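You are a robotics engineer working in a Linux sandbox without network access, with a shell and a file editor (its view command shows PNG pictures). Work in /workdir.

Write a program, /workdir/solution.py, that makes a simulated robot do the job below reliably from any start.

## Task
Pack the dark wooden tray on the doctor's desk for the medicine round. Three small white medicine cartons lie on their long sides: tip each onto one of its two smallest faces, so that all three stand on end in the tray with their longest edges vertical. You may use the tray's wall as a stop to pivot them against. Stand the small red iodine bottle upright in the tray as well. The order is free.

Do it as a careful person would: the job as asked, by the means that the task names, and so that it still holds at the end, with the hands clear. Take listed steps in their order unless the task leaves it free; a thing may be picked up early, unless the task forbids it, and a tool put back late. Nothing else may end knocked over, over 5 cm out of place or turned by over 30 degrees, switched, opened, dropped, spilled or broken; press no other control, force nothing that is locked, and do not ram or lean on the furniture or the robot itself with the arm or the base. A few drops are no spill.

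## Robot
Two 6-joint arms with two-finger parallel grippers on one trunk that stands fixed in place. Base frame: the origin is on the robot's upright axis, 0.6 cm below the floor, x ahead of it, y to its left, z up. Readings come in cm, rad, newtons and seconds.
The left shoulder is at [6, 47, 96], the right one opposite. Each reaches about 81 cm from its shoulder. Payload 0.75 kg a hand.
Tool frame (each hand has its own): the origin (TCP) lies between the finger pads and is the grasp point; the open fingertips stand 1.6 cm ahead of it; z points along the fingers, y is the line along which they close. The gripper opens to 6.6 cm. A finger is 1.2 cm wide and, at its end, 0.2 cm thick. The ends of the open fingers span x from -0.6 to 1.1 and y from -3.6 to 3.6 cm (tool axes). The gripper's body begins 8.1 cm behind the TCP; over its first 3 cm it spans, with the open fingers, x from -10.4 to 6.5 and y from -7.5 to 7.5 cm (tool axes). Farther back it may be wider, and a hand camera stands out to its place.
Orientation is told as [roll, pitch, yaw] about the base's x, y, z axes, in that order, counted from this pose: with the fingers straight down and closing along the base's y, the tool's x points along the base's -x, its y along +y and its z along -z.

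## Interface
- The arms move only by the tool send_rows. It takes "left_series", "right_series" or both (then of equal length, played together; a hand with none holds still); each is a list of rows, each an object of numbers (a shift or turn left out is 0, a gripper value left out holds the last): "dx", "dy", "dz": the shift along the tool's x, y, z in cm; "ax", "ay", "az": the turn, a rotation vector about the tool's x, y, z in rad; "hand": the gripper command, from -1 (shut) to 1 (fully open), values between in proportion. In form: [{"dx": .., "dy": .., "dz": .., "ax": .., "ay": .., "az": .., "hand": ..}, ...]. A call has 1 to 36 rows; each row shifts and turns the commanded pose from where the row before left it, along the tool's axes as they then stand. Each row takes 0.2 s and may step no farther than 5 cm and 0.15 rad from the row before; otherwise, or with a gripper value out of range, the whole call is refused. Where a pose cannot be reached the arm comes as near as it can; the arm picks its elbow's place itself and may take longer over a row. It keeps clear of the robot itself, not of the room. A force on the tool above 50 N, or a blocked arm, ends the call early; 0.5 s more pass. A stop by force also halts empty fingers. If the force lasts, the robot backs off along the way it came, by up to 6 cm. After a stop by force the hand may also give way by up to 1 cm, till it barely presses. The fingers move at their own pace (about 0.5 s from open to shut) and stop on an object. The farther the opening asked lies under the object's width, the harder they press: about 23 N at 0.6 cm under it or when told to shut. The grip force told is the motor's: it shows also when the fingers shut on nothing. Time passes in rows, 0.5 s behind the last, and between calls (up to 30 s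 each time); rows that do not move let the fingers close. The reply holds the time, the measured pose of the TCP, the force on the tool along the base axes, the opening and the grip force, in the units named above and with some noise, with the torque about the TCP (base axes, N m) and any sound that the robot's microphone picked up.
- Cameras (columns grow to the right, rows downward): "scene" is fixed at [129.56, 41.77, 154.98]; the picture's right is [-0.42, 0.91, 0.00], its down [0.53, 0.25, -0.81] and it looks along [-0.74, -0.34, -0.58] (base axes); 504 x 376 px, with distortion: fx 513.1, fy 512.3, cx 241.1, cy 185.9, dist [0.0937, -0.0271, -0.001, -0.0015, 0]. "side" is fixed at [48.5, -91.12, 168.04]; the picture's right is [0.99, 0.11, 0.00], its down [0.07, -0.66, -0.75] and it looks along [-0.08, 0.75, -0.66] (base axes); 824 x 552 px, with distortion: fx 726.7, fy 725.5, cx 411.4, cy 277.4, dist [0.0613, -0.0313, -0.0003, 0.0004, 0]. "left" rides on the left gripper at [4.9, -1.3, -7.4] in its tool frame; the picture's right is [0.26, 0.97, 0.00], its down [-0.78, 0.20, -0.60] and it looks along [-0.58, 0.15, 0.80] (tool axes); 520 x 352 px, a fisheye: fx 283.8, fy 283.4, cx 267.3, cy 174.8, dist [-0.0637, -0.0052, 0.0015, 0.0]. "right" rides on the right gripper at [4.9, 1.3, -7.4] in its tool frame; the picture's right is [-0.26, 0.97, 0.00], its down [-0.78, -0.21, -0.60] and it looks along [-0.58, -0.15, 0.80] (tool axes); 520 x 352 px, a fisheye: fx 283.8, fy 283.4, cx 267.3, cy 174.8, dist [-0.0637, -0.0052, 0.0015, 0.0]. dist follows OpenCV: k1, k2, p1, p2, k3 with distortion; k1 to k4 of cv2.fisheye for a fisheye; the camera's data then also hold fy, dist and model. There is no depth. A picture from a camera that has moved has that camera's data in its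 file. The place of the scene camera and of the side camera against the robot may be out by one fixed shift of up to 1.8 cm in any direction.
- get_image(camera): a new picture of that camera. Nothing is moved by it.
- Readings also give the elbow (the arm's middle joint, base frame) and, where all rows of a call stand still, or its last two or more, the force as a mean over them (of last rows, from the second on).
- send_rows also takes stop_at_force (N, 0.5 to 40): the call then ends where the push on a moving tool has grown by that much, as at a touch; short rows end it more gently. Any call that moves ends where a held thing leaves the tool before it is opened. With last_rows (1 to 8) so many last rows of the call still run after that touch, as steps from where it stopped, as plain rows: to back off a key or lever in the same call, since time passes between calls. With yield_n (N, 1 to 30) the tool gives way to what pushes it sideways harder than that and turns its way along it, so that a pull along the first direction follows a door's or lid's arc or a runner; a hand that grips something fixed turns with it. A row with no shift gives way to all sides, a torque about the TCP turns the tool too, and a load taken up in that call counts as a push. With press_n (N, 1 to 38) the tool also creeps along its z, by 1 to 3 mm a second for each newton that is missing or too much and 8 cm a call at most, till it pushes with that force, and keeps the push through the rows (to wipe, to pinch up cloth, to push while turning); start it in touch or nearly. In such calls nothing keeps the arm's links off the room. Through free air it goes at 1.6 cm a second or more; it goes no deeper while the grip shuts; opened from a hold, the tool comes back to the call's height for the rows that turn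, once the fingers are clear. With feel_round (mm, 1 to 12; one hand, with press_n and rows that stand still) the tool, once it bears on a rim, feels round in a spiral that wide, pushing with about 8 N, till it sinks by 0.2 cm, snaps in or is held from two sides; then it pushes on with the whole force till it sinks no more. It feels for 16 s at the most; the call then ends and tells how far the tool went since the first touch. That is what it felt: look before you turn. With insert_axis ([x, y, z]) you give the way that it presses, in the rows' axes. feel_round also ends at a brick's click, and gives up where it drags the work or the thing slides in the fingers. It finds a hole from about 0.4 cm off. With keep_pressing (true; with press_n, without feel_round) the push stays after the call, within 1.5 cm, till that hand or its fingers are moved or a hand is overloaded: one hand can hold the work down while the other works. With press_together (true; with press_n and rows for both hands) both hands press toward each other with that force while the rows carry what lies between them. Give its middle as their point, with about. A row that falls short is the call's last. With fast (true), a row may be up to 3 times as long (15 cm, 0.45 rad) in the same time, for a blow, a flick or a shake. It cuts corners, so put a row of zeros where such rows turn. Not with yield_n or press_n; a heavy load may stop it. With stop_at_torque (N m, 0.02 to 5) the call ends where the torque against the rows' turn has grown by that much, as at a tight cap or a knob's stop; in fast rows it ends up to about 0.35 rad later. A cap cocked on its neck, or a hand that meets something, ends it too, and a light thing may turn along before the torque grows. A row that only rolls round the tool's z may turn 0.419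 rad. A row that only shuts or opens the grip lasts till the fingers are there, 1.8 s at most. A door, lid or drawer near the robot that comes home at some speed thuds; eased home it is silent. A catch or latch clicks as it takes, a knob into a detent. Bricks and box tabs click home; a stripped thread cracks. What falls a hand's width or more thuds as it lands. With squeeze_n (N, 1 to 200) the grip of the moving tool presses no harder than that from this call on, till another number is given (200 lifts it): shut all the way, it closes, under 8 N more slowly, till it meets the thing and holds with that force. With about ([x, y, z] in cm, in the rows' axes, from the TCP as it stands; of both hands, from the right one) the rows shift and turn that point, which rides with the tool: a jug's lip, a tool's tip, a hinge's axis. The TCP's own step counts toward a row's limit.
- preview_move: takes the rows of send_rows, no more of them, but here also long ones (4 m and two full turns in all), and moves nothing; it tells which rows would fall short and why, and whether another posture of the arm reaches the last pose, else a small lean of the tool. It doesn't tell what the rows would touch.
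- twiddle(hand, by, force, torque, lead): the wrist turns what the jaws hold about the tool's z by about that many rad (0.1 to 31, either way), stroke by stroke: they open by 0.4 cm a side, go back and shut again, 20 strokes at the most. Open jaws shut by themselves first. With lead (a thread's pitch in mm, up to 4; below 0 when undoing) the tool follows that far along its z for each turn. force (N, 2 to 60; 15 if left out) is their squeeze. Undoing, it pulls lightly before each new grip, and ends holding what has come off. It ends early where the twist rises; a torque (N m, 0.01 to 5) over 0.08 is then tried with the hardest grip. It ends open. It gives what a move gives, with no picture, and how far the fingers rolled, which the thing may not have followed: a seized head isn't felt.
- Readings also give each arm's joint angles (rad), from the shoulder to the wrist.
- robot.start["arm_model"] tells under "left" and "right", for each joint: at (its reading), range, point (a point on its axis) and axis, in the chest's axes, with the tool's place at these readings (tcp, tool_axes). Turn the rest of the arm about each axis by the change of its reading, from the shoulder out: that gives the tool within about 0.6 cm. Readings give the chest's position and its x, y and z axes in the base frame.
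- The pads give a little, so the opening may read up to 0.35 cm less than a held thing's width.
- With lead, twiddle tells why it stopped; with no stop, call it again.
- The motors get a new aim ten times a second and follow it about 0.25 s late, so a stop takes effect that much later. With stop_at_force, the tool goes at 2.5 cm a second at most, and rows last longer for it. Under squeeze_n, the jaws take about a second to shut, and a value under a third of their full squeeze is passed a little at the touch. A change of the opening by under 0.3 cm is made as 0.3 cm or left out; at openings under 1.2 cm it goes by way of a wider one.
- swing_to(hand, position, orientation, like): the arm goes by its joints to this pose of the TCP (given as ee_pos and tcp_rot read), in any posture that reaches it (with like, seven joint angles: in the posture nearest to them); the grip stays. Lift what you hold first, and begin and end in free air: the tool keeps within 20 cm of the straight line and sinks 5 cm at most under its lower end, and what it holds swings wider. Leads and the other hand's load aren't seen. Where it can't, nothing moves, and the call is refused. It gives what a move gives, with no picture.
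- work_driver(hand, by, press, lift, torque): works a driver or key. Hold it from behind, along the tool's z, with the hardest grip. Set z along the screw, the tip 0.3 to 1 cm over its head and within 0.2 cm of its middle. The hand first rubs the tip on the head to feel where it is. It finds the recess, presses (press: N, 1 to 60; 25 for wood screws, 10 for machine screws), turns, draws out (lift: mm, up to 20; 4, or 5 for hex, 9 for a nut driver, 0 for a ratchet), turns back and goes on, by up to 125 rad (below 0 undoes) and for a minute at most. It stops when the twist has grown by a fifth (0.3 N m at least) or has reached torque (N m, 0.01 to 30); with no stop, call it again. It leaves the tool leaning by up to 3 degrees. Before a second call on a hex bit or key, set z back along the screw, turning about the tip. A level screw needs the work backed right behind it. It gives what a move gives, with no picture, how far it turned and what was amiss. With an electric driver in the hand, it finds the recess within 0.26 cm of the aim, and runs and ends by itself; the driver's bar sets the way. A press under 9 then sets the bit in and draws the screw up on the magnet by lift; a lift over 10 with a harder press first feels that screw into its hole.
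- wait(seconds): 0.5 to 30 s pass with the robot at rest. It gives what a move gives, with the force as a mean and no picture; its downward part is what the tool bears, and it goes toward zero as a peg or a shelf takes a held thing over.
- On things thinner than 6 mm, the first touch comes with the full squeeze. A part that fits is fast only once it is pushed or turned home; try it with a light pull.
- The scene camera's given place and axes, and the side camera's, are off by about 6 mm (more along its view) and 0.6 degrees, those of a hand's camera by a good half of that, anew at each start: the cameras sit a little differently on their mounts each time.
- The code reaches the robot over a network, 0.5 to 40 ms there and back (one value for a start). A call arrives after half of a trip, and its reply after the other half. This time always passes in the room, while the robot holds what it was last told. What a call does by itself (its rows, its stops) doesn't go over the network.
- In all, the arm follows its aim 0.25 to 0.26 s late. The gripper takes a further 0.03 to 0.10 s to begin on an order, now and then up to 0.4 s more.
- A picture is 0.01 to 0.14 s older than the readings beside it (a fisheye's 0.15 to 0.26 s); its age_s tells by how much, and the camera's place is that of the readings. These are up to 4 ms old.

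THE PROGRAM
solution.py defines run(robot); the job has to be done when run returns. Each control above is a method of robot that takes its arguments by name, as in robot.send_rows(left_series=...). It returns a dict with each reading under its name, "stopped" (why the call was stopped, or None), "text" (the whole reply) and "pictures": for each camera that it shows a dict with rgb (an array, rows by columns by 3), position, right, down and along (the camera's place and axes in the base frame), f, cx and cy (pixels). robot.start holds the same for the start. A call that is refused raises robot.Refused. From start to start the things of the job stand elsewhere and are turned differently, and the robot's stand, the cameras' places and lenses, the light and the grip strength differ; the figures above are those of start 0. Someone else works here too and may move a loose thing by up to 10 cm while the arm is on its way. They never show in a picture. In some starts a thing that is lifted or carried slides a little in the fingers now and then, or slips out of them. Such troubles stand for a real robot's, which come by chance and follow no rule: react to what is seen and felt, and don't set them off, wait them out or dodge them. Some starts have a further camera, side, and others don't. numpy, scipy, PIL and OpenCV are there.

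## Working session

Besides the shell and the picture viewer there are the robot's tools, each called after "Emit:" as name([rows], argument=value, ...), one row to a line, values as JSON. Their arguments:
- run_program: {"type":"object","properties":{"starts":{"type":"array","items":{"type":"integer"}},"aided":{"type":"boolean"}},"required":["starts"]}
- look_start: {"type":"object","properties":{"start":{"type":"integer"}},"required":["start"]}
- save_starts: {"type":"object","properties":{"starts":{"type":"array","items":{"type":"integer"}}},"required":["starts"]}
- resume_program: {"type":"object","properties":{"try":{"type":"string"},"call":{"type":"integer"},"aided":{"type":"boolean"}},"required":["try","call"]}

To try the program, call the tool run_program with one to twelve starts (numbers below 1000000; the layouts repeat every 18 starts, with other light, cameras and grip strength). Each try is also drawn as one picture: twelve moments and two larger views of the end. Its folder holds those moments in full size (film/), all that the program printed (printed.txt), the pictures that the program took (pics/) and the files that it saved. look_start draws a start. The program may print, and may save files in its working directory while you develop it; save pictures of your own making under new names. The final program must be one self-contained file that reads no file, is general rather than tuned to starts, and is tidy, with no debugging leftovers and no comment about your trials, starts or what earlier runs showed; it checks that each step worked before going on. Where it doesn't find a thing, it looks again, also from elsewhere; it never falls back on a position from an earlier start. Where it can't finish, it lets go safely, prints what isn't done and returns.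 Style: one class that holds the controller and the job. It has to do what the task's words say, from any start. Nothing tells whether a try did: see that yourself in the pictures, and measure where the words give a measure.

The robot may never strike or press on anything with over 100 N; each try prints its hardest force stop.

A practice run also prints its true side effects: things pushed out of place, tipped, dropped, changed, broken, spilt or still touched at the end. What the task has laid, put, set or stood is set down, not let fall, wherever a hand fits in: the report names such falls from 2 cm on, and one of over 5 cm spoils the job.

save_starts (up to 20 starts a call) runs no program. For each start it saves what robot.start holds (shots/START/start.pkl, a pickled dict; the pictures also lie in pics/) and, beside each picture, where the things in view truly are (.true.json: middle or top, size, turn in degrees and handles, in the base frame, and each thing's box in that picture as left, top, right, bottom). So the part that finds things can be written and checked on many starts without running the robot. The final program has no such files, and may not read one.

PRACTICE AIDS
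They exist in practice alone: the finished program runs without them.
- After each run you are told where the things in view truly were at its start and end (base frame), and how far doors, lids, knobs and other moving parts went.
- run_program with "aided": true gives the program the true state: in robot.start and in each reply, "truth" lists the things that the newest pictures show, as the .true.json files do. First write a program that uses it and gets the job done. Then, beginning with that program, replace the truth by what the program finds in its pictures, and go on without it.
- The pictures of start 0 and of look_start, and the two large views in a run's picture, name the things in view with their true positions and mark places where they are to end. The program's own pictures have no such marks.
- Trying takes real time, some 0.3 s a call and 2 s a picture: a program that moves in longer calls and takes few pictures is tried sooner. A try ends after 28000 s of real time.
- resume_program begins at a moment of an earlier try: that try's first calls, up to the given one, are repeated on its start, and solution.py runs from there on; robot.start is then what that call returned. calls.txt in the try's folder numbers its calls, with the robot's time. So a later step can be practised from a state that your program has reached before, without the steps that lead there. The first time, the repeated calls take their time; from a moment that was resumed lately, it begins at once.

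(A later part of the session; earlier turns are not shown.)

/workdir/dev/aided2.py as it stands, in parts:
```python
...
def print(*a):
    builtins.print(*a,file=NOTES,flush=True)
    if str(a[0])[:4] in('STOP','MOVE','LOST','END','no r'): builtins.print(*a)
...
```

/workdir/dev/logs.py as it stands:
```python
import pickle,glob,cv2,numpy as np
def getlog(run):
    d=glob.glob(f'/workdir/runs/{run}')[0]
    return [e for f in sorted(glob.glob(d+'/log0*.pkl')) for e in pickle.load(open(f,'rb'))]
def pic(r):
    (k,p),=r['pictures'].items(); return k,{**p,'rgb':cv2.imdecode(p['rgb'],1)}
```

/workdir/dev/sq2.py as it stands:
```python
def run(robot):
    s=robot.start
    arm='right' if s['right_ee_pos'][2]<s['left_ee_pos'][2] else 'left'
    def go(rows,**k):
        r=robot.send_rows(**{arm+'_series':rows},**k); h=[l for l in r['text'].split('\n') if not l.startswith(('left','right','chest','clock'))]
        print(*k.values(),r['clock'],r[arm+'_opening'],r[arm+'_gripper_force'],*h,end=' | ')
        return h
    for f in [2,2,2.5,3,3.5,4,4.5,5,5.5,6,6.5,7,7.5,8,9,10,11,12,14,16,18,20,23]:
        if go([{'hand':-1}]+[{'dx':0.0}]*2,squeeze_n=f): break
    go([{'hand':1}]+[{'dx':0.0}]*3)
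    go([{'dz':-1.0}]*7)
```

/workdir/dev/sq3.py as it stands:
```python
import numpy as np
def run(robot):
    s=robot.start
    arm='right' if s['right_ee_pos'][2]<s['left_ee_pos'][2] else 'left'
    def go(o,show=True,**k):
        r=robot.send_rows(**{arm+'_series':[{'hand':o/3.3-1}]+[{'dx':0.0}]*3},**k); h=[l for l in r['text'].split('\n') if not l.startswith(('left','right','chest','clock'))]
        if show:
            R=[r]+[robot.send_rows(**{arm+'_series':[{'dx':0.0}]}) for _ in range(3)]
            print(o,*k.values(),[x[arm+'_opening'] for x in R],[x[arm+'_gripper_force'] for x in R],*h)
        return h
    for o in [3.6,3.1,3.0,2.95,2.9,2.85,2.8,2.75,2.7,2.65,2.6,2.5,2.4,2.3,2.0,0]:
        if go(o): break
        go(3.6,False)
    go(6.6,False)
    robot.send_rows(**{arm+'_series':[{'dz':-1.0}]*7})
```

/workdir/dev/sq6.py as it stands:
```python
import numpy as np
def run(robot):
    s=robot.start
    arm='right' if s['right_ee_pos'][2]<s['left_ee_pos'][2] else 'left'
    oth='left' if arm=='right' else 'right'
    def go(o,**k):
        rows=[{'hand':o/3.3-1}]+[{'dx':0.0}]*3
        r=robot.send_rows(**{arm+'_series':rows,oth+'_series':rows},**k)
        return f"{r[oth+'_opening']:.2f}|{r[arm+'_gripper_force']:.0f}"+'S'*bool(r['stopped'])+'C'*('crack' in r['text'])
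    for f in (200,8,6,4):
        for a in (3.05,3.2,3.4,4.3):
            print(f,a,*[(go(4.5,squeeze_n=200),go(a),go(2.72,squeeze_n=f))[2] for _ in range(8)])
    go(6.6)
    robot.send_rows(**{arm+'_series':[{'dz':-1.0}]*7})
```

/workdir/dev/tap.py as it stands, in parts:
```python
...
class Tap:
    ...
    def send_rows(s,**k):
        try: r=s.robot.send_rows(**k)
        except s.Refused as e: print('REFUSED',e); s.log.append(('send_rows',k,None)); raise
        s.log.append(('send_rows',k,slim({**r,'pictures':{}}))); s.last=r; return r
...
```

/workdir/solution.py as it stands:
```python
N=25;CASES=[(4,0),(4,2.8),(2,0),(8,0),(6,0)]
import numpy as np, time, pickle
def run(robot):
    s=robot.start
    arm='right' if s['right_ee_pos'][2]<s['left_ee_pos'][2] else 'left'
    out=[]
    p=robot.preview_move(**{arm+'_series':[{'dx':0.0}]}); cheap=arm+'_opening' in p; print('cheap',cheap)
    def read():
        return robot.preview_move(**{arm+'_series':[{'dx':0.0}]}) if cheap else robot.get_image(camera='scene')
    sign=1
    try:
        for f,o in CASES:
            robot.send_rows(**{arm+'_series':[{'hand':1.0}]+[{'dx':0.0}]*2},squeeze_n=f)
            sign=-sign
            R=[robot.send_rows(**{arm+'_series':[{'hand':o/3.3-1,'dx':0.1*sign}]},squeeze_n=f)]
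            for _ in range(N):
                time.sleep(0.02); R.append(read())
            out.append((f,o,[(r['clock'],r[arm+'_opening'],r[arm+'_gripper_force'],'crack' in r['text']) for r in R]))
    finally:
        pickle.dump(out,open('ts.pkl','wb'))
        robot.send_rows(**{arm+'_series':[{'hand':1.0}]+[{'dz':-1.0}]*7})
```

```bash
cd /workdir/dev; python - <<'E'
from logs import *
L=getlog('044_start84')
for e in L:
    if e[0]=='get_image': print(list(e[2]), e[2]['text']); break
for i in range(141,151):
    e=L[i]; r=e[2]
    if e[0]=='send_rows': print(i,r['clock'],r['left_opening'],r['left_gripper_force'],r['left_ee_pos'],r['left_ft_force'],r['stopped'])
    else: print(i,[ (t['centre'],t['yaw'],t['tilt']) for t in r['truth'] if t['centre'][0]<35 and t['name'][0]=='m'])
E
sed -n '/^\[130\]/,/^\[150\]/p' ../runs/044_start84/notes.txt; sed -n 140,147p ../runs/044_start84/calls.txt; cat sq2.py sq3.py sq6.py | grep -v "^import\|^def\|s=robot\|arm='r"
```

```text
['stopped', 'text', 'taken', 'truth', 'pictures'] taken
141 [([27.9, -1.4, 77.2], -162.0, 0)]
142 [([27.9, -1.4, 77.2], -162.0, 0)]
143 [([27.9, -1.4, 77.2], -162.0, 0)]
144 248.1 6.59 0.0 [29.43, -1.02, 77.45] [-11.6, 17.8, 5.4] None
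145 251.9 2.81 0.0 [29.55, -1.15, 77.42] [-4.3, 5.2, 0.9] stopped in row 3 (left hand): the held thing left the tool; the commanded pose is now the measured one
146 252.7 2.81 0.1 [29.55, -1.15, 77.42] [-4.6, 5.6, -0.3] None
147 253.4 2.81 0.1 [29.55, -1.15, 77.42] [-3.3, 5.0, 1.1] None
148 254.1 2.81 0.1 [29.55, -1.15, 77.42] [-3.8, 4.8, -0.6] None
149 255.7 6.59 0.1 [29.56, -1.15, 77.42] [-4.5, 5.2, 0.7] None
150 259.4 2.7 0.0 [29.56, -1.15, 77.42] [-3.2, 5.7, 0.6] None
[130] survey 14s [49.5 -2.5 74.3]
[130]      carton end [2.1 7.0] bel 0.60 err [-0.1  0.0 -0.0] tilt 90 h 7.8 foot 1.3
[130]      carton side [-22.0   0.1] bel 0.56 err [-0.1 -0.1 -0.1] tilt 0 h 5.0 foot 0.0
[130]      carton end [ 5.8 -3.1] bel 0.53 err [-0.2 -0.2 -0.2] tilt 90 h 7.8 foot 1.3
[130]      bottle end [-20.5  19.7] bel 0.47 err [ 0.0 -0.0  0.0] tilt 0 h 8.5 foot 0.0
[130] plan 2s carton side left held [1.2 0.0 1.9] open 6.6 endlean 62 m -0.5 room 2.9 [-5.0 -3.5] head -24
[136]   track 4 by [-0.1 -0.3  0.2] 0.3 bel -0.00 0.02 0.05 0.01 err [-0.1 -0.1 -0.1] tilt 0 h 5.0 foot 0.0
[137]     settle [ 0.1 -0.2  0.2] 0.4
[139]     settle [-0.2  0.0 -0.0] 0.3
[143]   track 4 by [-0.0 -0.1 -0.1] 0.4 bel -0.00 0.04 0.07 0.01 err [-0.1 -0.2 -0.2] tilt 0 h 5.0 foot 0.0
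[143]     settle [-0.2 -0.0 -0.1] 0.4
[144]     settle [ 0.2 -0.0  0.1] 0.3
[145] !heard: crack
[145] !stop stopped in row 3 (left hand): the held thing left the tool; the commanded pose is now the measured one [ 0.0 -0.0 -1.0 -1.0  0.0  1.0]
[145]   shut 2.81 0.0 ask 2.80
[150]   shut 2.7 0.0 ask 2.80
140 245.7 s get_image
141 245.8 s get_image
142 245.8 s get_image
143 245.9 s get_image
144 248.1 s send_rows
145 251.9 s send_rows
146 252.7 s send_rows
147 253.4 s send_rows
    def go(rows,**k):
        r=robot.send_rows(**{arm+'_series':rows},**k); h=[l for l in r['text'].split('\n') if not l.startswith(('left','right','chest','clock'))]
        print(*k.values(),r['clock'],r[arm+'_opening'],r[arm+'_gripper_force'],*h,end=' | ')
        return h
    for f in [2,2,2.5,3,3.5,4,4.5,5,5.5,6,6.5,7,7.5,8,9,10,11,12,14,16,18,20,23]:
        if go([{'hand':-1}]+[{'dx':0.0}]*2,squeeze_n=f): break
    go([{'hand':1}]+[{'dx':0.0}]*3)
    go([{'dz':-1.0}]*7)
    def go(o,show=True,**k):
        r=robot.send_rows(**{arm+'_series':[{'hand':o/3.3-1}]+[{'dx':0.0}]*3},**k); h=[l for l in r['text'].split('\n') if not l.startswith(('left','right','chest','clock'))]
        if show:
            R=[r]+[robot.send_rows(**{arm+'_series':[{'dx':0.0}]}) for _ in range(3)]
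            print(o,*k.values(),[x[arm+'_opening'] for x in R],[x[arm+'_gripper_force'] for x in R],*h)
        return h
    for o in [3.6,3.1,3.0,2.95,2.9,2.85,2.8,2.75,2.7,2.65,2.6,2.5,2.4,2.3,2.0,0]:
        if go(o): break
        go(3.6,False)
    go(6.6,False)
    robot.send_rows(**{arm+'_series':[{'dz':-1.0}]*7})
    oth='left' if arm=='right' else 'right'
    def go(o,**k):
        rows=[{'hand':o/3.3-1}]+[{'dx':0.0}]*3
        r=robot.send_rows(**{arm+'_series':rows,oth+'_series':rows},**k)
        return f"{r[oth+'_opening']:.2f}|{r[arm+'_gripper_force']:.0f}"+'S'*bool(r['stopped'])+'C'*('crack' in r['text'])
    for f in (200,8,6,4):
        for a in (3.05,3.2,3.4,4.3):
            print(f,a,*[(go(4.5,squeeze_n=200),go(a),go(2.72,squeeze_n=f))[2] for _ in range(8)])
    go(6.6)
    robot.send_rows(**{arm+'_series':[{'dz':-1.0}]*7})
```

```bash
cd /workdir/dev; cat > sq9.py <<'E'
import numpy as np
def run(robot):
    s=robot.start
    arm='right' if s['right_ee_pos'][2]<s['left_ee_pos'][2] else 'left'
    def go(o,**k):
        r=robot.send_rows(**{arm+'_series':[{'hand':o/3.3-1}]+[{'dx':0.0}]*3},**k)
        return f"{r[arm+'_opening']*100-200:.0f}|{r[arm+'_gripper_force']:.1f}"+'S'*bool(r['stopped'])+'C'*('crack' in r['text'])
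    sign=1
    try:
        for f,o in CASES:
            print('\n',f,o,end=': ')
            for _ in range(N):
                x=go(o,squeeze_n=f); print(x,end=' ')
                if 'C' in x: return
                go(6.6); sign=-sign
                robot.send_rows(**{arm+'_series':[{'dy':0.35*sign,'az':0.02*sign}]*3})
    finally:
        go(6.6)
        robot.send_rows(**{arm+'_series':[{'dz':-1.0}]*7})
E
(echo "N=14;CASES=[(3,2.8),(2,2.8),(3.5,2.8),(4,2.8)]"; cat sq9.py) > ../solution.py
```

```text
(no output)
```

Emit:
resume_program(try="044_start84", call=144)

```text
start 84: the program ran to its end; ended at 287 s after 18 calls; force stops 0; side effects: sample box broken; picture: runs/046_start84/film.png
truly, at the start (base frame, cm): medicine box middle [32.4, -12.3, 77.2], turned 64.0 degrees; wooden tray middle [49.8, -2.0, 77.9], turned -91.0 degrees; medicine box middle [27.9, -1.4, 77.2], turned -162.0 degrees; medicine box middle [28.2, 7.1, 77.2], turned 108.0 degrees; iodine bottle middle [29.6, 18.1, 79.0], turned -51.0 degrees; wooden tray top [49.8, -2.0, 76.0], turned -91.0 degrees; mouse mat middle [51.1, -1.4, 74.9], turned -161.0 degrees; keyboard three key middle [65.4, 12.1, 76.4], slid to -0.0 (shut 0.0, open 0.2); keyboard six key middle [65.3, 10.0, 76.5], slid to -0.0 (shut 0.0, open 0.2); keyboard nine key middle [65.2, 7.9, 76.6], slid to -0.0 (shut 0.0, open 0.2); keyboard two key middle [67.5, 12.0, 76.4], slid to -0.0 (shut 0.0, open 0.2); keyboard five key middle [67.4, 9.9, 76.5], slid to -0.0 (shut 0.0, open 0.2); keyboard eight key middle [67.3, 7.8, 76.6], slid to -0.0 (shut 0.0, open 0.2); pen middle [67.6, 19.9, 75.2], turned 179.0 degrees; keyboard zero key middle [69.6, 14.0, 76.3], slid to -0.0 (shut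 0.0, open 0.2); keyboard one key middle [69.6, 11.9, 76.4], slid to -0.0 (shut 0.0, open 0.2)
truly, at the end (base frame, cm): medicine box middle [52.1, 5.0, 79.9], turned -170.0 degrees; wooden tray middle [49.8, -2.0, 77.9], turned -91.0 degrees; medicine box middle [27.7, -3.1, 77.2], turned -156.0 degrees; medicine box middle [55.7, -5.0, 79.9], turned 10.0 degrees; iodine bottle middle [29.6, 18.1, 79.0], turned -51.0 degrees; wooden tray top [49.8, -2.0, 76.0], turned -91.0 degrees; mouse mat middle [51.1, -1.4, 74.9], turned -161.0 degrees; desk upper drawer middle [40.9, 7.1, 60.0], slid to 0.0 (shut 0.0, open 33.0); keyboard nine key middle [65.2, 7.9, 76.6], slid to -0.0 (shut 0.0, open 0.2); keyboard six key middle [65.3, 10.0, 76.5], slid to -0.0 (shut 0.0, open 0.2); keyboard three key middle [65.4, 12.1, 76.4], slid to -0.0 (shut 0.0, open 0.2); keyboard eight key middle [67.3, 7.8, 76.6], slid to -0.0 (shut 0.0, open 0.2); keyboard five key middle [67.4, 9.9, 76.5], slid to -0.0 (shut 0.0, open 0.2); keyboard two key middle [67.5, 12.0, 76.4], slid to -0.0 (shut 0.0, open 0.2); keyboard seven key middle [69.4, 7.7, 76.6], slid to -0.0 (shut 0.0, open 0.2); keyboard four key middle [69.5, 9.8, 76.5], slid to -0.0 (shut 0.0, open 0.2)
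truly, parts that move: keyboard three key slides from 0 (shut) to 2 (open) mm: -0 at the start, -0 to -0 on the way, -0 at the end; keyboard six key slides from 0 (shut) to 2 (open) mm: -0 at the start, -0 to -0 on the way, -0 at the end; keyboard nine key slides from 0 (shut) to 2 (open) mm: -0 at the start, -0 to -0 on the way, -0 at the end; keyboard two key slides from 0 (shut) to 2 (open) mm: -0 at the start, -0 to -0 on the way, -0 at the end; keyboard five key slides from 0 (shut) to 2 (open) mm: -0 at the start, -0 to -0 on the way, -0 at the end; keyboard eight key slides from 0 (shut) to 2 (open) mm: -0 at the start, -0 to -0 on the way, -0 at the end; keyboard zero key slides from 0 (shut) to 2 (open) mm: -0 at the start, -0 to -0 on the way, -0 at the end; keyboard one key slides from 0 (shut) to 2 (open) mm: -0 at the start, -0 to -0 on the way, -0 at the end

 3 2.8: 79|1.1S 87|4.5 70|4.2 81|4.2 77|2.1 83|0.0SC
```

Emit:
resume_program(try="022_start90", call=63)

```text
start 90: the program ran to its end; ended at 137 s after 9 calls; force stops 0; side effects: sample box broken; picture: runs/047_start90/film.png
truly, at the start (base frame, cm): medicine box middle [41.1, -18.9, 77.1], turned 51.0 degrees; wooden tray middle [59.0, 1.8, 77.8], turned -87.0 degrees; medicine box middle [38.2, -5.0, 77.1], turned 57.0 degrees; medicine box middle [41.1, 5.0, 77.1], turned 63.0 degrees; iodine bottle middle [36.0, 12.6, 78.8], turned -72.0 degrees; wooden tray top [59.0, 1.8, 75.9], turned -87.0 degrees; mouse mat middle [60.3, 2.5, 74.7], turned -157.0 degrees
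truly, at the end (base frame, cm): medicine box middle [41.1, -18.9, 77.1], turned 51.0 degrees; wooden tray middle [59.0, 1.8, 77.8], turned -87.0 degrees; medicine box middle [38.2, -5.0, 77.1], turned 57.0 degrees; medicine box middle [40.7, 4.9, 77.1], turned 61.0 degrees; iodine bottle middle [35.9, 12.7, 78.8], turned -70.0 degrees; wooden tray top [59.0, 1.8, 75.9], turned -87.0 degrees; mouse mat middle [60.3, 2.5, 74.7], turned -157.0 degrees; desk upper drawer middle [49.6, 10.3, 59.9], slid to 0.0 (shut 0.0, open 33.0); keyboard nine key middle [73.7, 12.7, 76.4], slid to -0.0 (shut 0.0, open 0.2); keyboard six key middle [73.7, 14.8, 76.3], slid to -0.0 (shut 0.0, open 0.2); keyboard three key middle [73.6, 16.9, 76.2], slid to -0.0 (shut 0.0, open 0.2); keyboard eight key middle [75.8, 12.8, 76.4], slid to -0.0 (shut 0.0, open 0.2); keyboard five key middle [75.8, 14.9, 76.3], slid to -0.0 (shut 0.0, open 0.2); keyboard two key middle [75.7, 17.0, 76.2], slid to -0.0 (shut 0.0, open 0.2); keyboard seven key middle [77.9, 12.8, 76.4], slid to -0.0 (shut 0.0, open 0.2); keyboard four key middle [77.9, 14.9, 76.3], slid to -0.0 (shut 0.0, open 0.2)
truly, parts that move: desk upper drawer slides from 0 (shut) to 330 (open) mm: 0 at the start, 0 to 0 on the way, 0 at the end; keyboard nine key slides from 0 (shut) to 2 (open) mm: -0 at the start, -0 to -0 on the way, -0 at the end; keyboard six key slides from 0 (shut) to 2 (open) mm: -0 at the start, -0 to -0 on the way, -0 at the end; keyboard three key slides from 0 (shut) to 2 (open) mm: -0 at the start, -0 to -0 on the way, -0 at the end; keyboard eight key slides from 0 (shut) to 2 (open) mm: -0 at the start, -0 to -0 on the way, -0 at the end; keyboard five key slides from 0 (shut) to 2 (open) mm: -0 at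 the start, -0 to -0 on the way, -0 at the end; keyboard two key slides from 0 (shut) to 2 (open) mm: -0 at the start, -0 to -0 on the way, -0 at the end; keyboard seven key slides from 0 (shut) to 2 (open) mm: -0 at the start, -0 to -0 on the way, -0 at the end

 3 2.8: 88|3.4 108|2.4 76|0.0SC
```

```bash
cd /workdir/dev; python - <<'E'
s=open('sq9.py').read()
s=s.replace("for f,o in CASES:","for f,*o in CASES:").replace("x=go(o,squeeze_n=f); print(x,end=' ')","X=[go(a,squeeze_n=f) for a in o]; x=X[-1] if not any('C' in y or 'S' in y or float(y.split('|')[1])>1 for y in X[:-1]) else ','.join(X); print(x,end=' ')").replace("0.35*sign","0.3*sign")
open('sq10.py','w').write(s)
E
(echo "N=14;CASES=[(4,3.2,4.2,2.8),(4,3.2,2.8),(4,2.8)]"; cat sq10.py) > ../solution.py
```

```text
(no output)
```

Emit:
resume_program(try="044_start84", call=144)

```text
start 84: the program ran to its end; ended at 297 s after 25 calls; force stops 0; side effects: sample box broken; picture: runs/048_start84/film.png
truly, at the start (base frame, cm): medicine box middle [32.4, -12.3, 77.2], turned 64.0 degrees; wooden tray middle [49.8, -2.0, 77.9], turned -91.0 degrees; medicine box middle [27.9, -1.4, 77.2], turned -162.0 degrees; medicine box middle [28.2, 7.1, 77.2], turned 108.0 degrees; iodine bottle middle [29.6, 18.1, 79.0], turned -51.0 degrees; wooden tray top [49.8, -2.0, 76.0], turned -91.0 degrees; mouse mat middle [51.1, -1.4, 74.9], turned -161.0 degrees; keyboard three key middle [65.4, 12.1, 76.4], slid to -0.0 (shut 0.0, open 0.2); keyboard six key middle [65.3, 10.0, 76.5], slid to -0.0 (shut 0.0, open 0.2); keyboard nine key middle [65.2, 7.9, 76.6], slid to -0.0 (shut 0.0, open 0.2); keyboard two key middle [67.5, 12.0, 76.4], slid to -0.0 (shut 0.0, open 0.2); keyboard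 five key middle [67.4, 9.9, 76.5], slid to -0.0 (shut 0.0, open 0.2); keyboard eight key middle [67.3, 7.8, 76.6], slid to -0.0 (shut 0.0, open 0.2); pen middle [67.6, 19.9, 75.2], turned 179.0 degrees; keyboard zero key middle [69.6, 14.0, 76.3], slid to -0.0 (shut 0.0, open 0.2); keyboard one key middle [69.6, 11.9, 76.4], slid to -0.0 (shut 0.0, open 0.2)
truly, at the end (base frame, cm): medicine box middle [52.1, 5.0, 79.9], turned -170.0 degrees; wooden tray middle [49.8, -2.0, 77.9], turned -91.0 degrees; medicine box middle [27.2, -1.2, 77.2], turned -161.0 degrees; medicine box middle [55.7, -5.0, 79.9], turned 10.0 degrees; iodine bottle middle [29.6, 18.1, 79.0], turned -51.0 degrees; wooden tray top [49.8, -2.0, 76.0], turned -91.0 degrees; mouse mat middle [51.1, -1.4, 74.9], turned -161.0 degrees; desk upper drawer middle [40.9, 7.1, 60.0], slid to 0.0 (shut 0.0, open 33.0); keyboard nine key middle [65.2, 7.9, 76.6], slid to -0.0 (shut 0.0, open 0.2); keyboard six key middle [65.3, 10.0, 76.5], slid to -0.0 (shut 0.0, open 0.2); keyboard three key middle [65.4, 12.1, 76.4], slid to -0.0 (shut 0.0, open 0.2); keyboard eight key middle [67.3, 7.8, 76.6], slid to -0.0 (shut 0.0, open 0.2); keyboard five key middle [67.4, 9.9, 76.5], slid to -0.0 (shut 0.0, open 0.2); keyboard two key middle [67.5, 12.0, 76.4], slid to -0.0 (shut 0.0, open 0.2); keyboard seven key middle [69.4, 7.7, 76.6], slid to -0.0 (shut 0.0, open 0.2); keyboard four key middle [69.5, 9.8, 76.5], slid to -0.0 (shut 0.0, open 0.2)
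truly, parts that move: keyboard three key slides from 0 (shut) to 2 (open) mm: -0 at the start, -0 to -0 on the way, -0 at the end; keyboard six key slides from 0 (shut) to 2 (open) mm: -0 at the start, -0 to -0 on the way, -0 at the end; keyboard nine key slides from 0 (shut) to 2 (open) mm: -0 at the start, -0 to -0 on the way, -0 at the end; keyboard two key slides from 0 (shut) to 2 (open) mm: -0 at the start, -0 to -0 on the way, -0 at the end; keyboard five key slides from 0 (shut) to 2 (open) mm: -0 at the start, -0 to -0 on the way, -0 at the end; keyboard eight key slides from 0 (shut) to 2 (open) mm: -0 at the start, -0 to -0 on the way, -0 at the end; keyboard zero key slides from 0 (shut) to 2 (open) mm: -0 at the start, -0 to -0 on the way, -0 at the end; keyboard one key slides from 0 (shut) to 2 (open) mm: -0 at the start, -0 to -0 on the way, -0 at the end

 4 [3.2, 4.2, 2.8]: 87|3.5 106|2.7 85|4.5 91|4.4 83|0.0C
```

Emit:
resume_program(try="022_start90", call=63)

```text
start 90: the program ran to its end; ended at 128 s after 5 calls; force stops 0; side effects: sample box broken; picture: runs/049_start90/film.png
truly, at the start (base frame, cm): medicine box middle [41.1, -18.9, 77.1], turned 51.0 degrees; wooden tray middle [59.0, 1.8, 77.8], turned -87.0 degrees; medicine box middle [38.2, -5.0, 77.1], turned 57.0 degrees; medicine box middle [41.1, 5.0, 77.1], turned 63.0 degrees; iodine bottle middle [36.0, 12.6, 78.8], turned -72.0 degrees; wooden tray top [59.0, 1.8, 75.9], turned -87.0 degrees; mouse mat middle [60.3, 2.5, 74.7], turned -157.0 degrees
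truly, at the end (base frame, cm): medicine box middle [41.1, -18.9, 77.1], turned 51.0 degrees; wooden tray middle [59.0, 1.8, 77.8], turned -87.0 degrees; medicine box middle [38.2, -5.0, 77.1], turned 57.0 degrees; medicine box middle [41.3, 4.9, 77.1], turned 64.0 degrees; iodine bottle middle [36.0, 12.6, 78.8], turned -72.0 degrees; wooden tray top [59.0, 1.8, 75.9], turned -87.0 degrees; mouse mat middle [60.3, 2.5, 74.7], turned -157.0 degrees; desk upper drawer middle [49.6, 10.3, 59.9], slid to 0.0 (shut 0.0, open 33.0); keyboard nine key middle [73.7, 12.7, 76.4], slid to -0.0 (shut 0.0, open 0.2); keyboard six key middle [73.7, 14.8, 76.3], slid to -0.0 (shut 0.0, open 0.2); keyboard three key middle [73.6, 16.9, 76.2], slid to -0.0 (shut 0.0, open 0.2); keyboard eight key middle [75.8, 12.8, 76.4], slid to -0.0 (shut 0.0, open 0.2); keyboard five key middle [75.8, 14.9, 76.3], slid to -0.0 (shut 0.0, open 0.2); keyboard two key middle [75.7, 17.0, 76.2], slid to -0.0 (shut 0.0, open 0.2); keyboard seven key middle [77.9, 12.8, 76.4], slid to -0.0 (shut 0.0, open 0.2); keyboard four key middle [77.9, 14.9, 76.3], slid to -0.0 (shut 0.0, open 0.2)
truly, parts that move: desk upper drawer slides from 0 (shut) to 330 (open) mm: 0 at the start, 0 to 0 on the way, 0 at the end; keyboard nine key slides from 0 (shut) to 2 (open) mm: -0 at the start, -0 to -0 on the way, -0 at the end; keyboard six key slides from 0 (shut) to 2 (open) mm: -0 at the start, -0 to -0 on the way, -0 at the end; keyboard three key slides from 0 (shut) to 2 (open) mm: -0 at the start, -0 to -0 on the way, -0 at the end; keyboard eight key slides from 0 (shut) to 2 (open) mm: -0 at the start, -0 to -0 on the way, -0 at the end; keyboard five key slides from 0 (shut) to 2 (open) mm: -0 at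 the start, -0 to -0 on the way, -0 at the end; keyboard two key slides from 0 (shut) to 2 (open) mm: -0 at the start, -0 to -0 on the way, -0 at the end; keyboard seven key slides from 0 (shut) to 2 (open) mm: -0 at the start, -0 to -0 on the way, -0 at the end

 4 [3.2, 4.2, 2.8]: 76|0.1SC
```

```bash
cd /workdir/dev; (echo "N=16;CASES=[(8,3.2,2.87),(8,2.87),(8,3.2,2.84),(8,3.2,2.8)]"; cat sq10.py) > ../solution.py; grep -E "slid" ../runs/021_start73/notes.txt
```

```text
[37]   slide [-0.1 -0.0  0.0] [-0.2 -0.7  0.3]
[44]   slide [0.1 0.0 0.1] [ 0.4 -0.6  0.6]
[90]   slide [-0.0  0.0 -0.0] [-0.0 -0.2  0.2]
[96]   slide [ 0.4 -0.1  0.6] [2.1 2.2 0.7]
[148]   slide [-0.0 -0.1  0.1] [0.2 0.2 0.4]
[154]   slide [0.0 0.0 0.1] [-0.1  0.3 -0.1]
[206]   slide [-0.1 -0.0  0.2] [ 0.2 -4.3  0.2]
[212]   slide [0.6 0.0 0.3] [-0.3 -0.8  0.0]
```

Emit:
resume_program(try="044_start84", call=144)

```text
start 84: the program ran to its end; ended at 256 s after 4 calls; force stops 0; side effects: sample box broken; picture: runs/050_start84/film.png
truly, at the start (base frame, cm): medicine box middle [32.4, -12.3, 77.2], turned 64.0 degrees; wooden tray middle [49.8, -2.0, 77.9], turned -91.0 degrees; medicine box middle [27.9, -1.4, 77.2], turned -162.0 degrees; medicine box middle [28.2, 7.1, 77.2], turned 108.0 degrees; iodine bottle middle [29.6, 18.1, 79.0], turned -51.0 degrees; wooden tray top [49.8, -2.0, 76.0], turned -91.0 degrees; mouse mat middle [51.1, -1.4, 74.9], turned -161.0 degrees; keyboard three key middle [65.4, 12.1, 76.4], slid to -0.0 (shut 0.0, open 0.2); keyboard six key middle [65.3, 10.0, 76.5], slid to -0.0 (shut 0.0, open 0.2); keyboard nine key middle [65.2, 7.9, 76.6], slid to -0.0 (shut 0.0, open 0.2); keyboard two key middle [67.5, 12.0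, 76.4], slid to -0.0 (shut 0.0, open 0.2); keyboard five key middle [67.4, 9.9, 76.5], slid to -0.0 (shut 0.0, open 0.2); keyboard eight key middle [67.3, 7.8, 76.6], slid to -0.0 (shut 0.0, open 0.2); pen middle [67.6, 19.9, 75.2], turned 179.0 degrees; keyboard zero key middle [69.6, 14.0, 76.3], slid to -0.0 (shut 0.0, open 0.2); keyboard one key middle [69.6, 11.9, 76.4], slid to -0.0 (shut 0.0, open 0.2)
truly, at the end (base frame, cm): medicine box middle [52.1, 5.0, 79.9], turned -170.0 degrees; wooden tray middle [49.8, -2.0, 77.9], turned -91.0 degrees; medicine box middle [27.9, -1.6, 77.2], turned -161.0 degrees; medicine box middle [55.7, -5.0, 79.9], turned 10.0 degrees; iodine bottle middle [29.6, 18.1, 79.0], turned -51.0 degrees; wooden tray top [49.8, -2.0, 76.0], turned -91.0 degrees; mouse mat middle [51.1, -1.4, 74.9], turned -161.0 degrees; desk upper drawer middle [40.9, 7.1, 60.0], slid to 0.0 (shut 0.0, open 33.0); keyboard nine key middle [65.2, 7.9, 76.6], slid to -0.0 (shut 0.0, open 0.2); keyboard six key middle [65.3, 10.0, 76.5], slid to -0.0 (shut 0.0, open 0.2); keyboard three key middle [65.4, 12.1, 76.4], slid to -0.0 (shut 0.0, open 0.2); keyboard eight key middle [67.3, 7.8, 76.6], slid to -0.0 (shut 0.0, open 0.2); keyboard five key middle [67.4, 9.9, 76.5], slid to -0.0 (shut 0.0, open 0.2); keyboard two key middle [67.5, 12.0, 76.4], slid to -0.0 (shut 0.0, open 0.2); keyboard seven key middle [69.4, 7.7, 76.6], slid to -0.0 (shut 0.0, open 0.2); keyboard four key middle [69.5, 9.8, 76.5], slid to -0.0 (shut 0.0, open 0.2)
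truly, parts that move: keyboard three key slides from 0 (shut) to 2 (open) mm: -0 at the start, -0 to -0 on the way, -0 at the end; keyboard six key slides from 0 (shut) to 2 (open) mm: -0 at the start, -0 to -0 on the way, -0 at the end; keyboard nine key slides from 0 (shut) to 2 (open) mm: -0 at the start, -0 to -0 on the way, -0 at the end; keyboard two key slides from 0 (shut) to 2 (open) mm: -0 at the start, -0 to -0 on the way, -0 at the end; keyboard five key slides from 0 (shut) to 2 (open) mm: -0 at the start, -0 to -0 on the way, -0 at the end; keyboard eight key slides from 0 (shut) to 2 (open) mm: -0 at the start, -0 to -0 on the way, -0 at the end; keyboard zero key slides from 0 (shut) to 2 (open) mm: -0 at the start, -0 to -0 on the way, -0 at the end; keyboard one key slides from 0 (shut) to 2 (open) mm: -0 at the start, -0 to -0 on the way, -0 at the end

 8 [3.2, 2.87]: 81|0.0SC
```

Emit:
resume_program(try="022_start90", call=63)

```text
start 90: the program ran to its end; ended at 140 s after 12 calls; force stops 0; side effects: sample box broken; picture: runs/051_start90/film.png
truly, at the start (base frame, cm): medicine box middle [41.1, -18.9, 77.1], turned 51.0 degrees; wooden tray middle [59.0, 1.8, 77.8], turned -87.0 degrees; medicine box middle [38.2, -5.0, 77.1], turned 57.0 degrees; medicine box middle [41.1, 5.0, 77.1], turned 63.0 degrees; iodine bottle middle [36.0, 12.6, 78.8], turned -72.0 degrees; wooden tray top [59.0, 1.8, 75.9], turned -87.0 degrees; mouse mat middle [60.3, 2.5, 74.7], turned -157.0 degrees
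truly, at the end (base frame, cm): medicine box middle [41.1, -18.9, 77.1], turned 51.0 degrees; wooden tray middle [59.0, 1.8, 77.8], turned -87.0 degrees; medicine box middle [38.2, -5.0, 77.1], turned 57.0 degrees; medicine box middle [40.6, 4.8, 77.1], turned 65.0 degrees; iodine bottle middle [35.8, 12.7, 78.8], turned -71.0 degrees; wooden tray top [59.0, 1.8, 75.9], turned -87.0 degrees; mouse mat middle [60.3, 2.5, 74.7], turned -157.0 degrees; desk upper drawer middle [49.6, 10.3, 59.9], slid to 0.0 (shut 0.0, open 33.0); keyboard nine key middle [73.7, 12.7, 76.4], slid to -0.0 (shut 0.0, open 0.2); keyboard six key middle [73.7, 14.8, 76.3], slid to -0.0 (shut 0.0, open 0.2); keyboard three key middle [73.6, 16.9, 76.2], slid to -0.0 (shut 0.0, open 0.2); keyboard eight key middle [75.8, 12.8, 76.4], slid to -0.0 (shut 0.0, open 0.2); keyboard five key middle [75.8, 14.9, 76.3], slid to -0.0 (shut 0.0, open 0.2); keyboard two key middle [75.7, 17.0, 76.2], slid to -0.0 (shut 0.0, open 0.2); keyboard seven key middle [77.9, 12.8, 76.4], slid to -0.0 (shut 0.0, open 0.2); keyboard four key middle [77.9, 14.9, 76.3], slid to -0.0 (shut 0.0, open 0.2)
truly, parts that move: desk upper drawer slides from 0 (shut) to 330 (open) mm: 0 at the start, 0 to 0 on the way, 0 at the end; keyboard nine key slides from 0 (shut) to 2 (open) mm: -0 at the start, -0 to -0 on the way, -0 at the end; keyboard six key slides from 0 (shut) to 2 (open) mm: -0 at the start, -0 to -0 on the way, -0 at the end; keyboard three key slides from 0 (shut) to 2 (open) mm: -0 at the start, -0 to -0 on the way, -0 at the end; keyboard eight key slides from 0 (shut) to 2 (open) mm: -0 at the start, -0 to -0 on the way, -0 at the end; keyboard five key slides from 0 (shut) to 2 (open) mm: -0 at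 the start, -0 to -0 on the way, -0 at the end; keyboard two key slides from 0 (shut) to 2 (open) mm: -0 at the start, -0 to -0 on the way, -0 at the end; keyboard seven key slides from 0 (shut) to 2 (open) mm: -0 at the start, -0 to -0 on the way, -0 at the end

 8 [3.2, 2.87]: 92|2.8 96|4.1 88|0.1C
```

```bash
cd /workdir/dev; (echo "N=20;CASES=[(4,0),(3.5,0),(5,0)]"; cat sq10.py) > ../solution.py
```

```text
(no output)
```

Emit:
resume_program(try="044_start84", call=144)

```text
start 84: the program ran to its end; ended at 256 s after 3 calls; force stops 0; side effects: sample box broken; picture: runs/052_start84/film.png
truly, at the start (base frame, cm): medicine box middle [32.4, -12.3, 77.2], turned 64.0 degrees; wooden tray middle [49.8, -2.0, 77.9], turned -91.0 degrees; medicine box middle [27.9, -1.4, 77.2], turned -162.0 degrees; medicine box middle [28.2, 7.1, 77.2], turned 108.0 degrees; iodine bottle middle [29.6, 18.1, 79.0], turned -51.0 degrees; wooden tray top [49.8, -2.0, 76.0], turned -91.0 degrees; mouse mat middle [51.1, -1.4, 74.9], turned -161.0 degrees; keyboard three key middle [65.4, 12.1, 76.4], slid to -0.0 (shut 0.0, open 0.2); keyboard six key middle [65.3, 10.0, 76.5], slid to -0.0 (shut 0.0, open 0.2); keyboard nine key middle [65.2, 7.9, 76.6], slid to -0.0 (shut 0.0, open 0.2); keyboard two key middle [67.5, 12.0, 76.4], slid to -0.0 (shut 0.0, open 0.2); keyboard five key middle [67.4, 9.9, 76.5], slid to -0.0 (shut 0.0, open 0.2); keyboard eight key middle [67.3, 7.8, 76.6], slid to -0.0 (shut 0.0, open 0.2); pen middle [67.6, 19.9, 75.2], turned 179.0 degrees; keyboard zero key middle [69.6, 14.0, 76.3], slid to -0.0 (shut 0.0, open 0.2); keyboard one key middle [69.6, 11.9, 76.4], slid to -0.0 (shut 0.0, open 0.2)
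truly, at the end (base frame, cm): medicine box middle [52.1, 5.0, 79.9], turned -170.0 degrees; wooden tray middle [49.8, -2.0, 77.9], turned -91.0 degrees; medicine box middle [27.9, -1.7, 77.2], turned -160.0 degrees; medicine box middle [55.7, -5.0, 79.9], turned 10.0 degrees; iodine bottle middle [29.6, 18.1, 79.0], turned -51.0 degrees; wooden tray top [49.8, -2.0, 76.0], turned -91.0 degrees; mouse mat middle [51.1, -1.4, 74.9], turned -161.0 degrees; desk upper drawer middle [40.9, 7.1, 60.0], slid to 0.0 (shut 0.0, open 33.0); keyboard nine key middle [65.2, 7.9, 76.6], slid to -0.0 (shut 0.0, open 0.2); keyboard six key middle [65.3, 10.0, 76.5], slid to -0.0 (shut 0.0, open 0.2); keyboard three key middle [65.4, 12.1, 76.4], slid to -0.0 (shut 0.0, open 0.2); keyboard eight key middle [67.3, 7.8, 76.6], slid to -0.0 (shut 0.0, open 0.2); keyboard five key middle [67.4, 9.9, 76.5], slid to -0.0 (shut 0.0, open 0.2); keyboard two key middle [67.5, 12.0, 76.4], slid to -0.0 (shut 0.0, open 0.2); keyboard seven key middle [69.4, 7.7, 76.6], slid to -0.0 (shut 0.0, open 0.2); keyboard four key middle [69.5, 9.8, 76.5], slid to -0.0 (shut 0.0, open 0.2)
truly, parts that move: keyboard three key slides from 0 (shut) to 2 (open) mm: -0 at the start, -0 to -0 on the way, -0 at the end; keyboard six key slides from 0 (shut) to 2 (open) mm: -0 at the start, -0 to -0 on the way, -0 at the end; keyboard nine key slides from 0 (shut) to 2 (open) mm: -0 at the start, -0 to -0 on the way, -0 at the end; keyboard two key slides from 0 (shut) to 2 (open) mm: -0 at the start, -0 to -0 on the way, -0 at the end; keyboard five key slides from 0 (shut) to 2 (open) mm: -0 at the start, -0 to -0 on the way, -0 at the end; keyboard eight key slides from 0 (shut) to 2 (open) mm: -0 at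 the start, -0 to -0 on the way, -0 at the end; keyboard zero key slides from 0 (shut) to 2 (open) mm: -0 at the start, -0 to -0 on the way, -0 at the end; keyboard one key slides from 0 (shut) to 2 (open) mm: -0 at the start, -0 to -0 on the way, -0 at the end

 4 [0]: 32|3.3C
```

Emit:
resume_program(try="022_start90", call=63)

```text
start 90: the program ran to its end; ended at 131 s after 6 calls; force stops 0; side effects: sample box broken; picture: runs/053_start90/film.png
truly, at the start (base frame, cm): medicine box middle [41.1, -18.9, 77.1], turned 51.0 degrees; wooden tray middle [59.0, 1.8, 77.8], turned -87.0 degrees; medicine box middle [38.2, -5.0, 77.1], turned 57.0 degrees; medicine box middle [41.1, 5.0, 77.1], turned 63.0 degrees; iodine bottle middle [36.0, 12.6, 78.8], turned -72.0 degrees; wooden tray top [59.0, 1.8, 75.9], turned -87.0 degrees; mouse mat middle [60.3, 2.5, 74.7], turned -157.0 degrees
truly, at the end (base frame, cm): medicine box middle [41.1, -18.9, 77.1], turned 51.0 degrees; wooden tray middle [59.0, 1.8, 77.8], turned -87.0 degrees; medicine box middle [38.2, -5.0, 77.1], turned 57.0 degrees; medicine box middle [41.9, 4.5, 77.1], turned 64.0 degrees; iodine bottle middle [36.0, 12.6, 78.8], turned -72.0 degrees; wooden tray top [59.0, 1.8, 75.9], turned -87.0 degrees; mouse mat middle [60.3, 2.5, 74.7], turned -157.0 degrees; desk upper drawer middle [49.6, 10.3, 59.9], slid to 0.0 (shut 0.0, open 33.0); keyboard nine key middle [73.7, 12.7, 76.4], slid to -0.0 (shut 0.0, open 0.2); keyboard six key middle [73.7, 14.8, 76.3], slid to -0.0 (shut 0.0, open 0.2); keyboard three key middle [73.6, 16.9, 76.2], slid to -0.0 (shut 0.0, open 0.2); keyboard eight key middle [75.8, 12.8, 76.4], slid to -0.0 (shut 0.0, open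 0.2); keyboard five key middle [75.8, 14.9, 76.3], slid to -0.0 (shut 0.0, open 0.2); keyboard two key middle [75.7, 17.0, 76.2], slid to -0.0 (shut 0.0, open 0.2); keyboard seven key middle [77.9, 12.8, 76.4], slid to -0.0 (shut 0.0, open 0.2); keyboard four key middle [77.9, 14.9, 76.3], slid to -0.0 (shut 0.0, open 0.2)
truly, parts that move: desk upper drawer slides from 0 (shut) to 330 (open) mm: 0 at the start, 0 to 0 on the way, 0 at the end; keyboard nine key slides from 0 (shut) to 2 (open) mm: -0 at the start, -0 to -0 on the way, -0 at the end; keyboard six key slides from 0 (shut) to 2 (open) mm: -0 at the start, -0 to -0 on the way, -0 at the end; keyboard three key slides from 0 (shut) to 2 (open) mm: -0 at the start, -0 to -0 on the way, -0 at the end; keyboard eight key slides from 0 (shut) to 2 (open) mm: -0 at the start, -0 to -0 on the way, -0 at the end; keyboard five key slides from 0 (shut) to 2 (open) mm: -0 at the start, -0 to -0 on the way, -0 at the end; keyboard two key slides from 0 (shut) to 2 (open) mm: -0 at the start, -0 to -0 on the way, -0 at the end; keyboard seven key slides from 0 (shut) to 2 (open) mm: -0 at the start, -0 to -0 on the way, -0 at the end

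 4 [0]: 88|3.4 40|10.6C
```

```bash
cd /workdir/dev; sed -e 's/for f,\*o in CASES:/for o in CASES:/; s/print(.\\n.,f,o,/print("\\n",o,/; s/go(a,squeeze_n=f) for a in o/go(a,squeeze_n=f) for a,f in o/' sq10.py > sq11.py; (echo "N=14;CASES=[[(3.12,200),(2.8,4)],[(3.12,200),(2.8,3)],[(3.12,200),(2.8,5)],[(3.12,200),(2.8,8)]]"; cat sq11.py) > ../solution.py; cat ../solution.py | sed -n 10,18p
```

```text
    try:
        for o in CASES:
            print("\n",o,end=': ')
            for _ in range(N):
                X=[go(a,squeeze_n=f) for a,f in o]; x=X[-1] if not any('C' in y or 'S' in y or float(y.split('|')[1])>1 for y in X[:-1]) else ','.join(X); print(x,end=' ')
                if 'C' in x: return
                go(6.6); sign=-sign
                robot.send_rows(**{arm+'_series':[{'dy':0.3*sign,'az':0.02*sign}]*3})
    finally:
```

Emit:
resume_program(try="044_start84", call=144)

```text
start 84: the program ran to its end; ended at 312 s after 44 calls; force stops 0; side effects: sample box broken; picture: runs/054_start84/film.png
truly, at the start (base frame, cm): medicine box middle [32.4, -12.3, 77.2], turned 64.0 degrees; wooden tray middle [49.8, -2.0, 77.9], turned -91.0 degrees; medicine box middle [27.9, -1.4, 77.2], turned -162.0 degrees; medicine box middle [28.2, 7.1, 77.2], turned 108.0 degrees; iodine bottle middle [29.6, 18.1, 79.0], turned -51.0 degrees; wooden tray top [49.8, -2.0, 76.0], turned -91.0 degrees; mouse mat middle [51.1, -1.4, 74.9], turned -161.0 degrees; keyboard three key middle [65.4, 12.1, 76.4], slid to -0.0 (shut 0.0, open 0.2); keyboard six key middle [65.3, 10.0, 76.5], slid to -0.0 (shut 0.0, open 0.2); keyboard nine key middle [65.2, 7.9, 76.6], slid to -0.0 (shut 0.0, open 0.2); keyboard two key middle [67.5, 12.0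, 76.4], slid to -0.0 (shut 0.0, open 0.2); keyboard five key middle [67.4, 9.9, 76.5], slid to -0.0 (shut 0.0, open 0.2); keyboard eight key middle [67.3, 7.8, 76.6], slid to -0.0 (shut 0.0, open 0.2); pen middle [67.6, 19.9, 75.2], turned 179.0 degrees; keyboard zero key middle [69.6, 14.0, 76.3], slid to -0.0 (shut 0.0, open 0.2); keyboard one key middle [69.6, 11.9, 76.4], slid to -0.0 (shut 0.0, open 0.2)
truly, at the end (base frame, cm): medicine box middle [52.1, 5.0, 79.9], turned -170.0 degrees; wooden tray middle [49.8, -2.0, 77.9], turned -91.0 degrees; medicine box middle [27.0, -1.3, 77.2], turned -162.0 degrees; medicine box middle [55.7, -5.0, 79.9], turned 10.0 degrees; iodine bottle middle [29.6, 18.1, 79.0], turned -51.0 degrees; wooden tray top [49.8, -2.0, 76.0], turned -91.0 degrees; mouse mat middle [51.1, -1.4, 74.9], turned -161.0 degrees; desk upper drawer middle [40.9, 7.1, 60.0], slid to 0.0 (shut 0.0, open 33.0); keyboard nine key middle [65.2, 7.9, 76.6], slid to -0.0 (shut 0.0, open 0.2); keyboard six key middle [65.3, 10.0, 76.5], slid to -0.0 (shut 0.0, open 0.2); keyboard three key middle [65.4, 12.1, 76.4], slid to -0.0 (shut 0.0, open 0.2); keyboard eight key middle [67.3, 7.8, 76.6], slid to -0.0 (shut 0.0, open 0.2); keyboard five key middle [67.4, 9.9, 76.5], slid to -0.0 (shut 0.0, open 0.2); keyboard two key middle [67.5, 12.0, 76.4], slid to -0.0 (shut 0.0, open 0.2); keyboard seven key middle [69.4, 7.7, 76.6], slid to -0.0 (shut 0.0, open 0.2); keyboard four key middle [69.5, 9.8, 76.5], slid to -0.0 (shut 0.0, open 0.2)
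truly, parts that move: keyboard three key slides from 0 (shut) to 2 (open) mm: -0 at the start, -0 to -0 on the way, -0 at the end; keyboard six key slides from 0 (shut) to 2 (open) mm: -0 at the start, -0 to -0 on the way, -0 at the end; keyboard nine key slides from 0 (shut) to 2 (open) mm: -0 at the start, -0 to -0 on the way, -0 at the end; keyboard two key slides from 0 (shut) to 2 (open) mm: -0 at the start, -0 to -0 on the way, -0 at the end; keyboard five key slides from 0 (shut) to 2 (open) mm: -0 at the start, -0 to -0 on the way, -0 at the end; keyboard eight key slides from 0 (shut) to 2 (open) mm: -0 at the start, -0 to -0 on the way, -0 at the end; keyboard zero key slides from 0 (shut) to 2 (open) mm: -0 at the start, -0 to -0 on the way, -0 at the end; keyboard one key slides from 0 (shut) to 2 (open) mm: -0 at the start, -0 to -0 on the way, -0 at the end

 [(3.12, 200), (2.8, 4)]: 81|3.5 96|2.6 83|2.0 85|4.9 85|1.9 85|2.8 83|4.7 79|3.2 89|2.8 77|3.0 110|1.1,81|0.0C
```

Emit:
resume_program(try="022_start90", call=63)

```text
start 90: the program ran to its end; ended at 429 s after 226 calls; force stops 0; side effects: none; picture: runs/055_start90/film.png
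truly, at the start (base frame, cm): medicine box middle [41.1, -18.9, 77.1], turned 51.0 degrees; wooden tray middle [59.0, 1.8, 77.8], turned -87.0 degrees; medicine box middle [38.2, -5.0, 77.1], turned 57.0 degrees; medicine box middle [41.1, 5.0, 77.1], turned 63.0 degrees; iodine bottle middle [36.0, 12.6, 78.8], turned -72.0 degrees; wooden tray top [59.0, 1.8, 75.9], turned -87.0 degrees; mouse mat middle [60.3, 2.5, 74.7], turned -157.0 degrees
truly, at the end (base frame, cm): medicine box middle [41.1, -18.9, 77.1], turned 51.0 degrees; wooden tray middle [59.0, 1.8, 77.8], turned -87.0 degrees; medicine box middle [37.8, -6.3, 77.1], turned 62.0 degrees; medicine box middle [39.9, 1.4, 77.1], turned 64.0 degrees; iodine bottle middle [35.1, 12.5, 78.8], turned -70.0 degrees; wooden tray top [59.0, 1.8, 75.9], turned -87.0 degrees; mouse mat middle [60.3, 2.5, 74.7], turned -157.0 degrees; desk upper drawer middle [49.6, 10.3, 59.9], slid to 0.0 (shut 0.0, open 33.0); keyboard nine key middle [73.7, 12.7, 76.4], slid to -0.0 (shut 0.0, open 0.2); keyboard six key middle [73.7, 14.8, 76.3], slid to -0.0 (shut 0.0, open 0.2); keyboard three key middle [73.6, 16.9, 76.2], slid to -0.0 (shut 0.0, open 0.2); keyboard eight key middle [75.8, 12.8, 76.4], slid to -0.0 (shut 0.0, open 0.2); keyboard five key middle [75.8, 14.9, 76.3], slid to -0.0 (shut 0.0, open 0.2); keyboard two key middle [75.7, 17.0, 76.2], slid to -0.0 (shut 0.0, open 0.2); keyboard seven key middle [77.9, 12.8, 76.4], slid to -0.0 (shut 0.0, open 0.2); keyboard four key middle [77.9, 14.9, 76.3], slid to -0.0 (shut 0.0, open 0.2)
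truly, parts that move: desk upper drawer slides from 0 (shut) to 330 (open) mm: 0 at the start, 0 to 0 on the way, 0 at the end; keyboard nine key slides from 0 (shut) to 2 (open) mm: -0 at the start, -0 to -0 on the way, -0 at the end; keyboard six key slides from 0 (shut) to 2 (open) mm: -0 at the start, -0 to -0 on the way, -0 at the end; keyboard three key slides from 0 (shut) to 2 (open) mm: -0 at the start, -0 to -0 on the way, -0 at the end; keyboard eight key slides from 0 (shut) to 2 (open) mm: -0 at the start, -0 to -0 on the way, -0 at the end; keyboard five key slides from 0 (shut) to 2 (open) mm: -0 at the start, -0 to -0 on the way, -0 at the end; keyboard two key slides from 0 (shut) to 2 (open) mm: -0 at the start, -0 to -0 on the way, -0 at the end; keyboard seven key slides from 0 (shut) to 2 (open) mm: -0 at the start, -0 to -0 on the way, -0 at the end

 [(3.12, 200), (2.8, 4)]: 84|3.5 84|1.1 76|2.9 76|2.8 84|2.1 76|1.8 72|4.7 80|3.2S 84|1.3 84|0.9 84|1.0 80|2.9 76|2.1 80|3.9 
 [(3.12, 200), (2.8, 3)]: 80|3.2 76|2.4 72|5.1 80|2.5 76|3.1 80|1.8S 80|2.3 80|1.4 80|0.6 80|0.3 80|2.8 72|2.1 80|2.6S 80|0.1 
 [(3.12, 200), (2.8, 5)]: 76|2.8 72|0.9 80|2.6 72|1.0 76|2.3 76|0.1 80|0.8 72|1.4 80|0.2 72|0.6 76|1.3 80|0.1 80|0.2 80|0.0 
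 [(3.12, 200), (2.8, 8)]: 84|0.7 80|0.1 80|0.0 80|0.1 80|0.0 80|0.0 80|0.0 80|0.1 80|0.0 80|0.0 80|0.1 80|0.0 80|0.0 80|0.1
```

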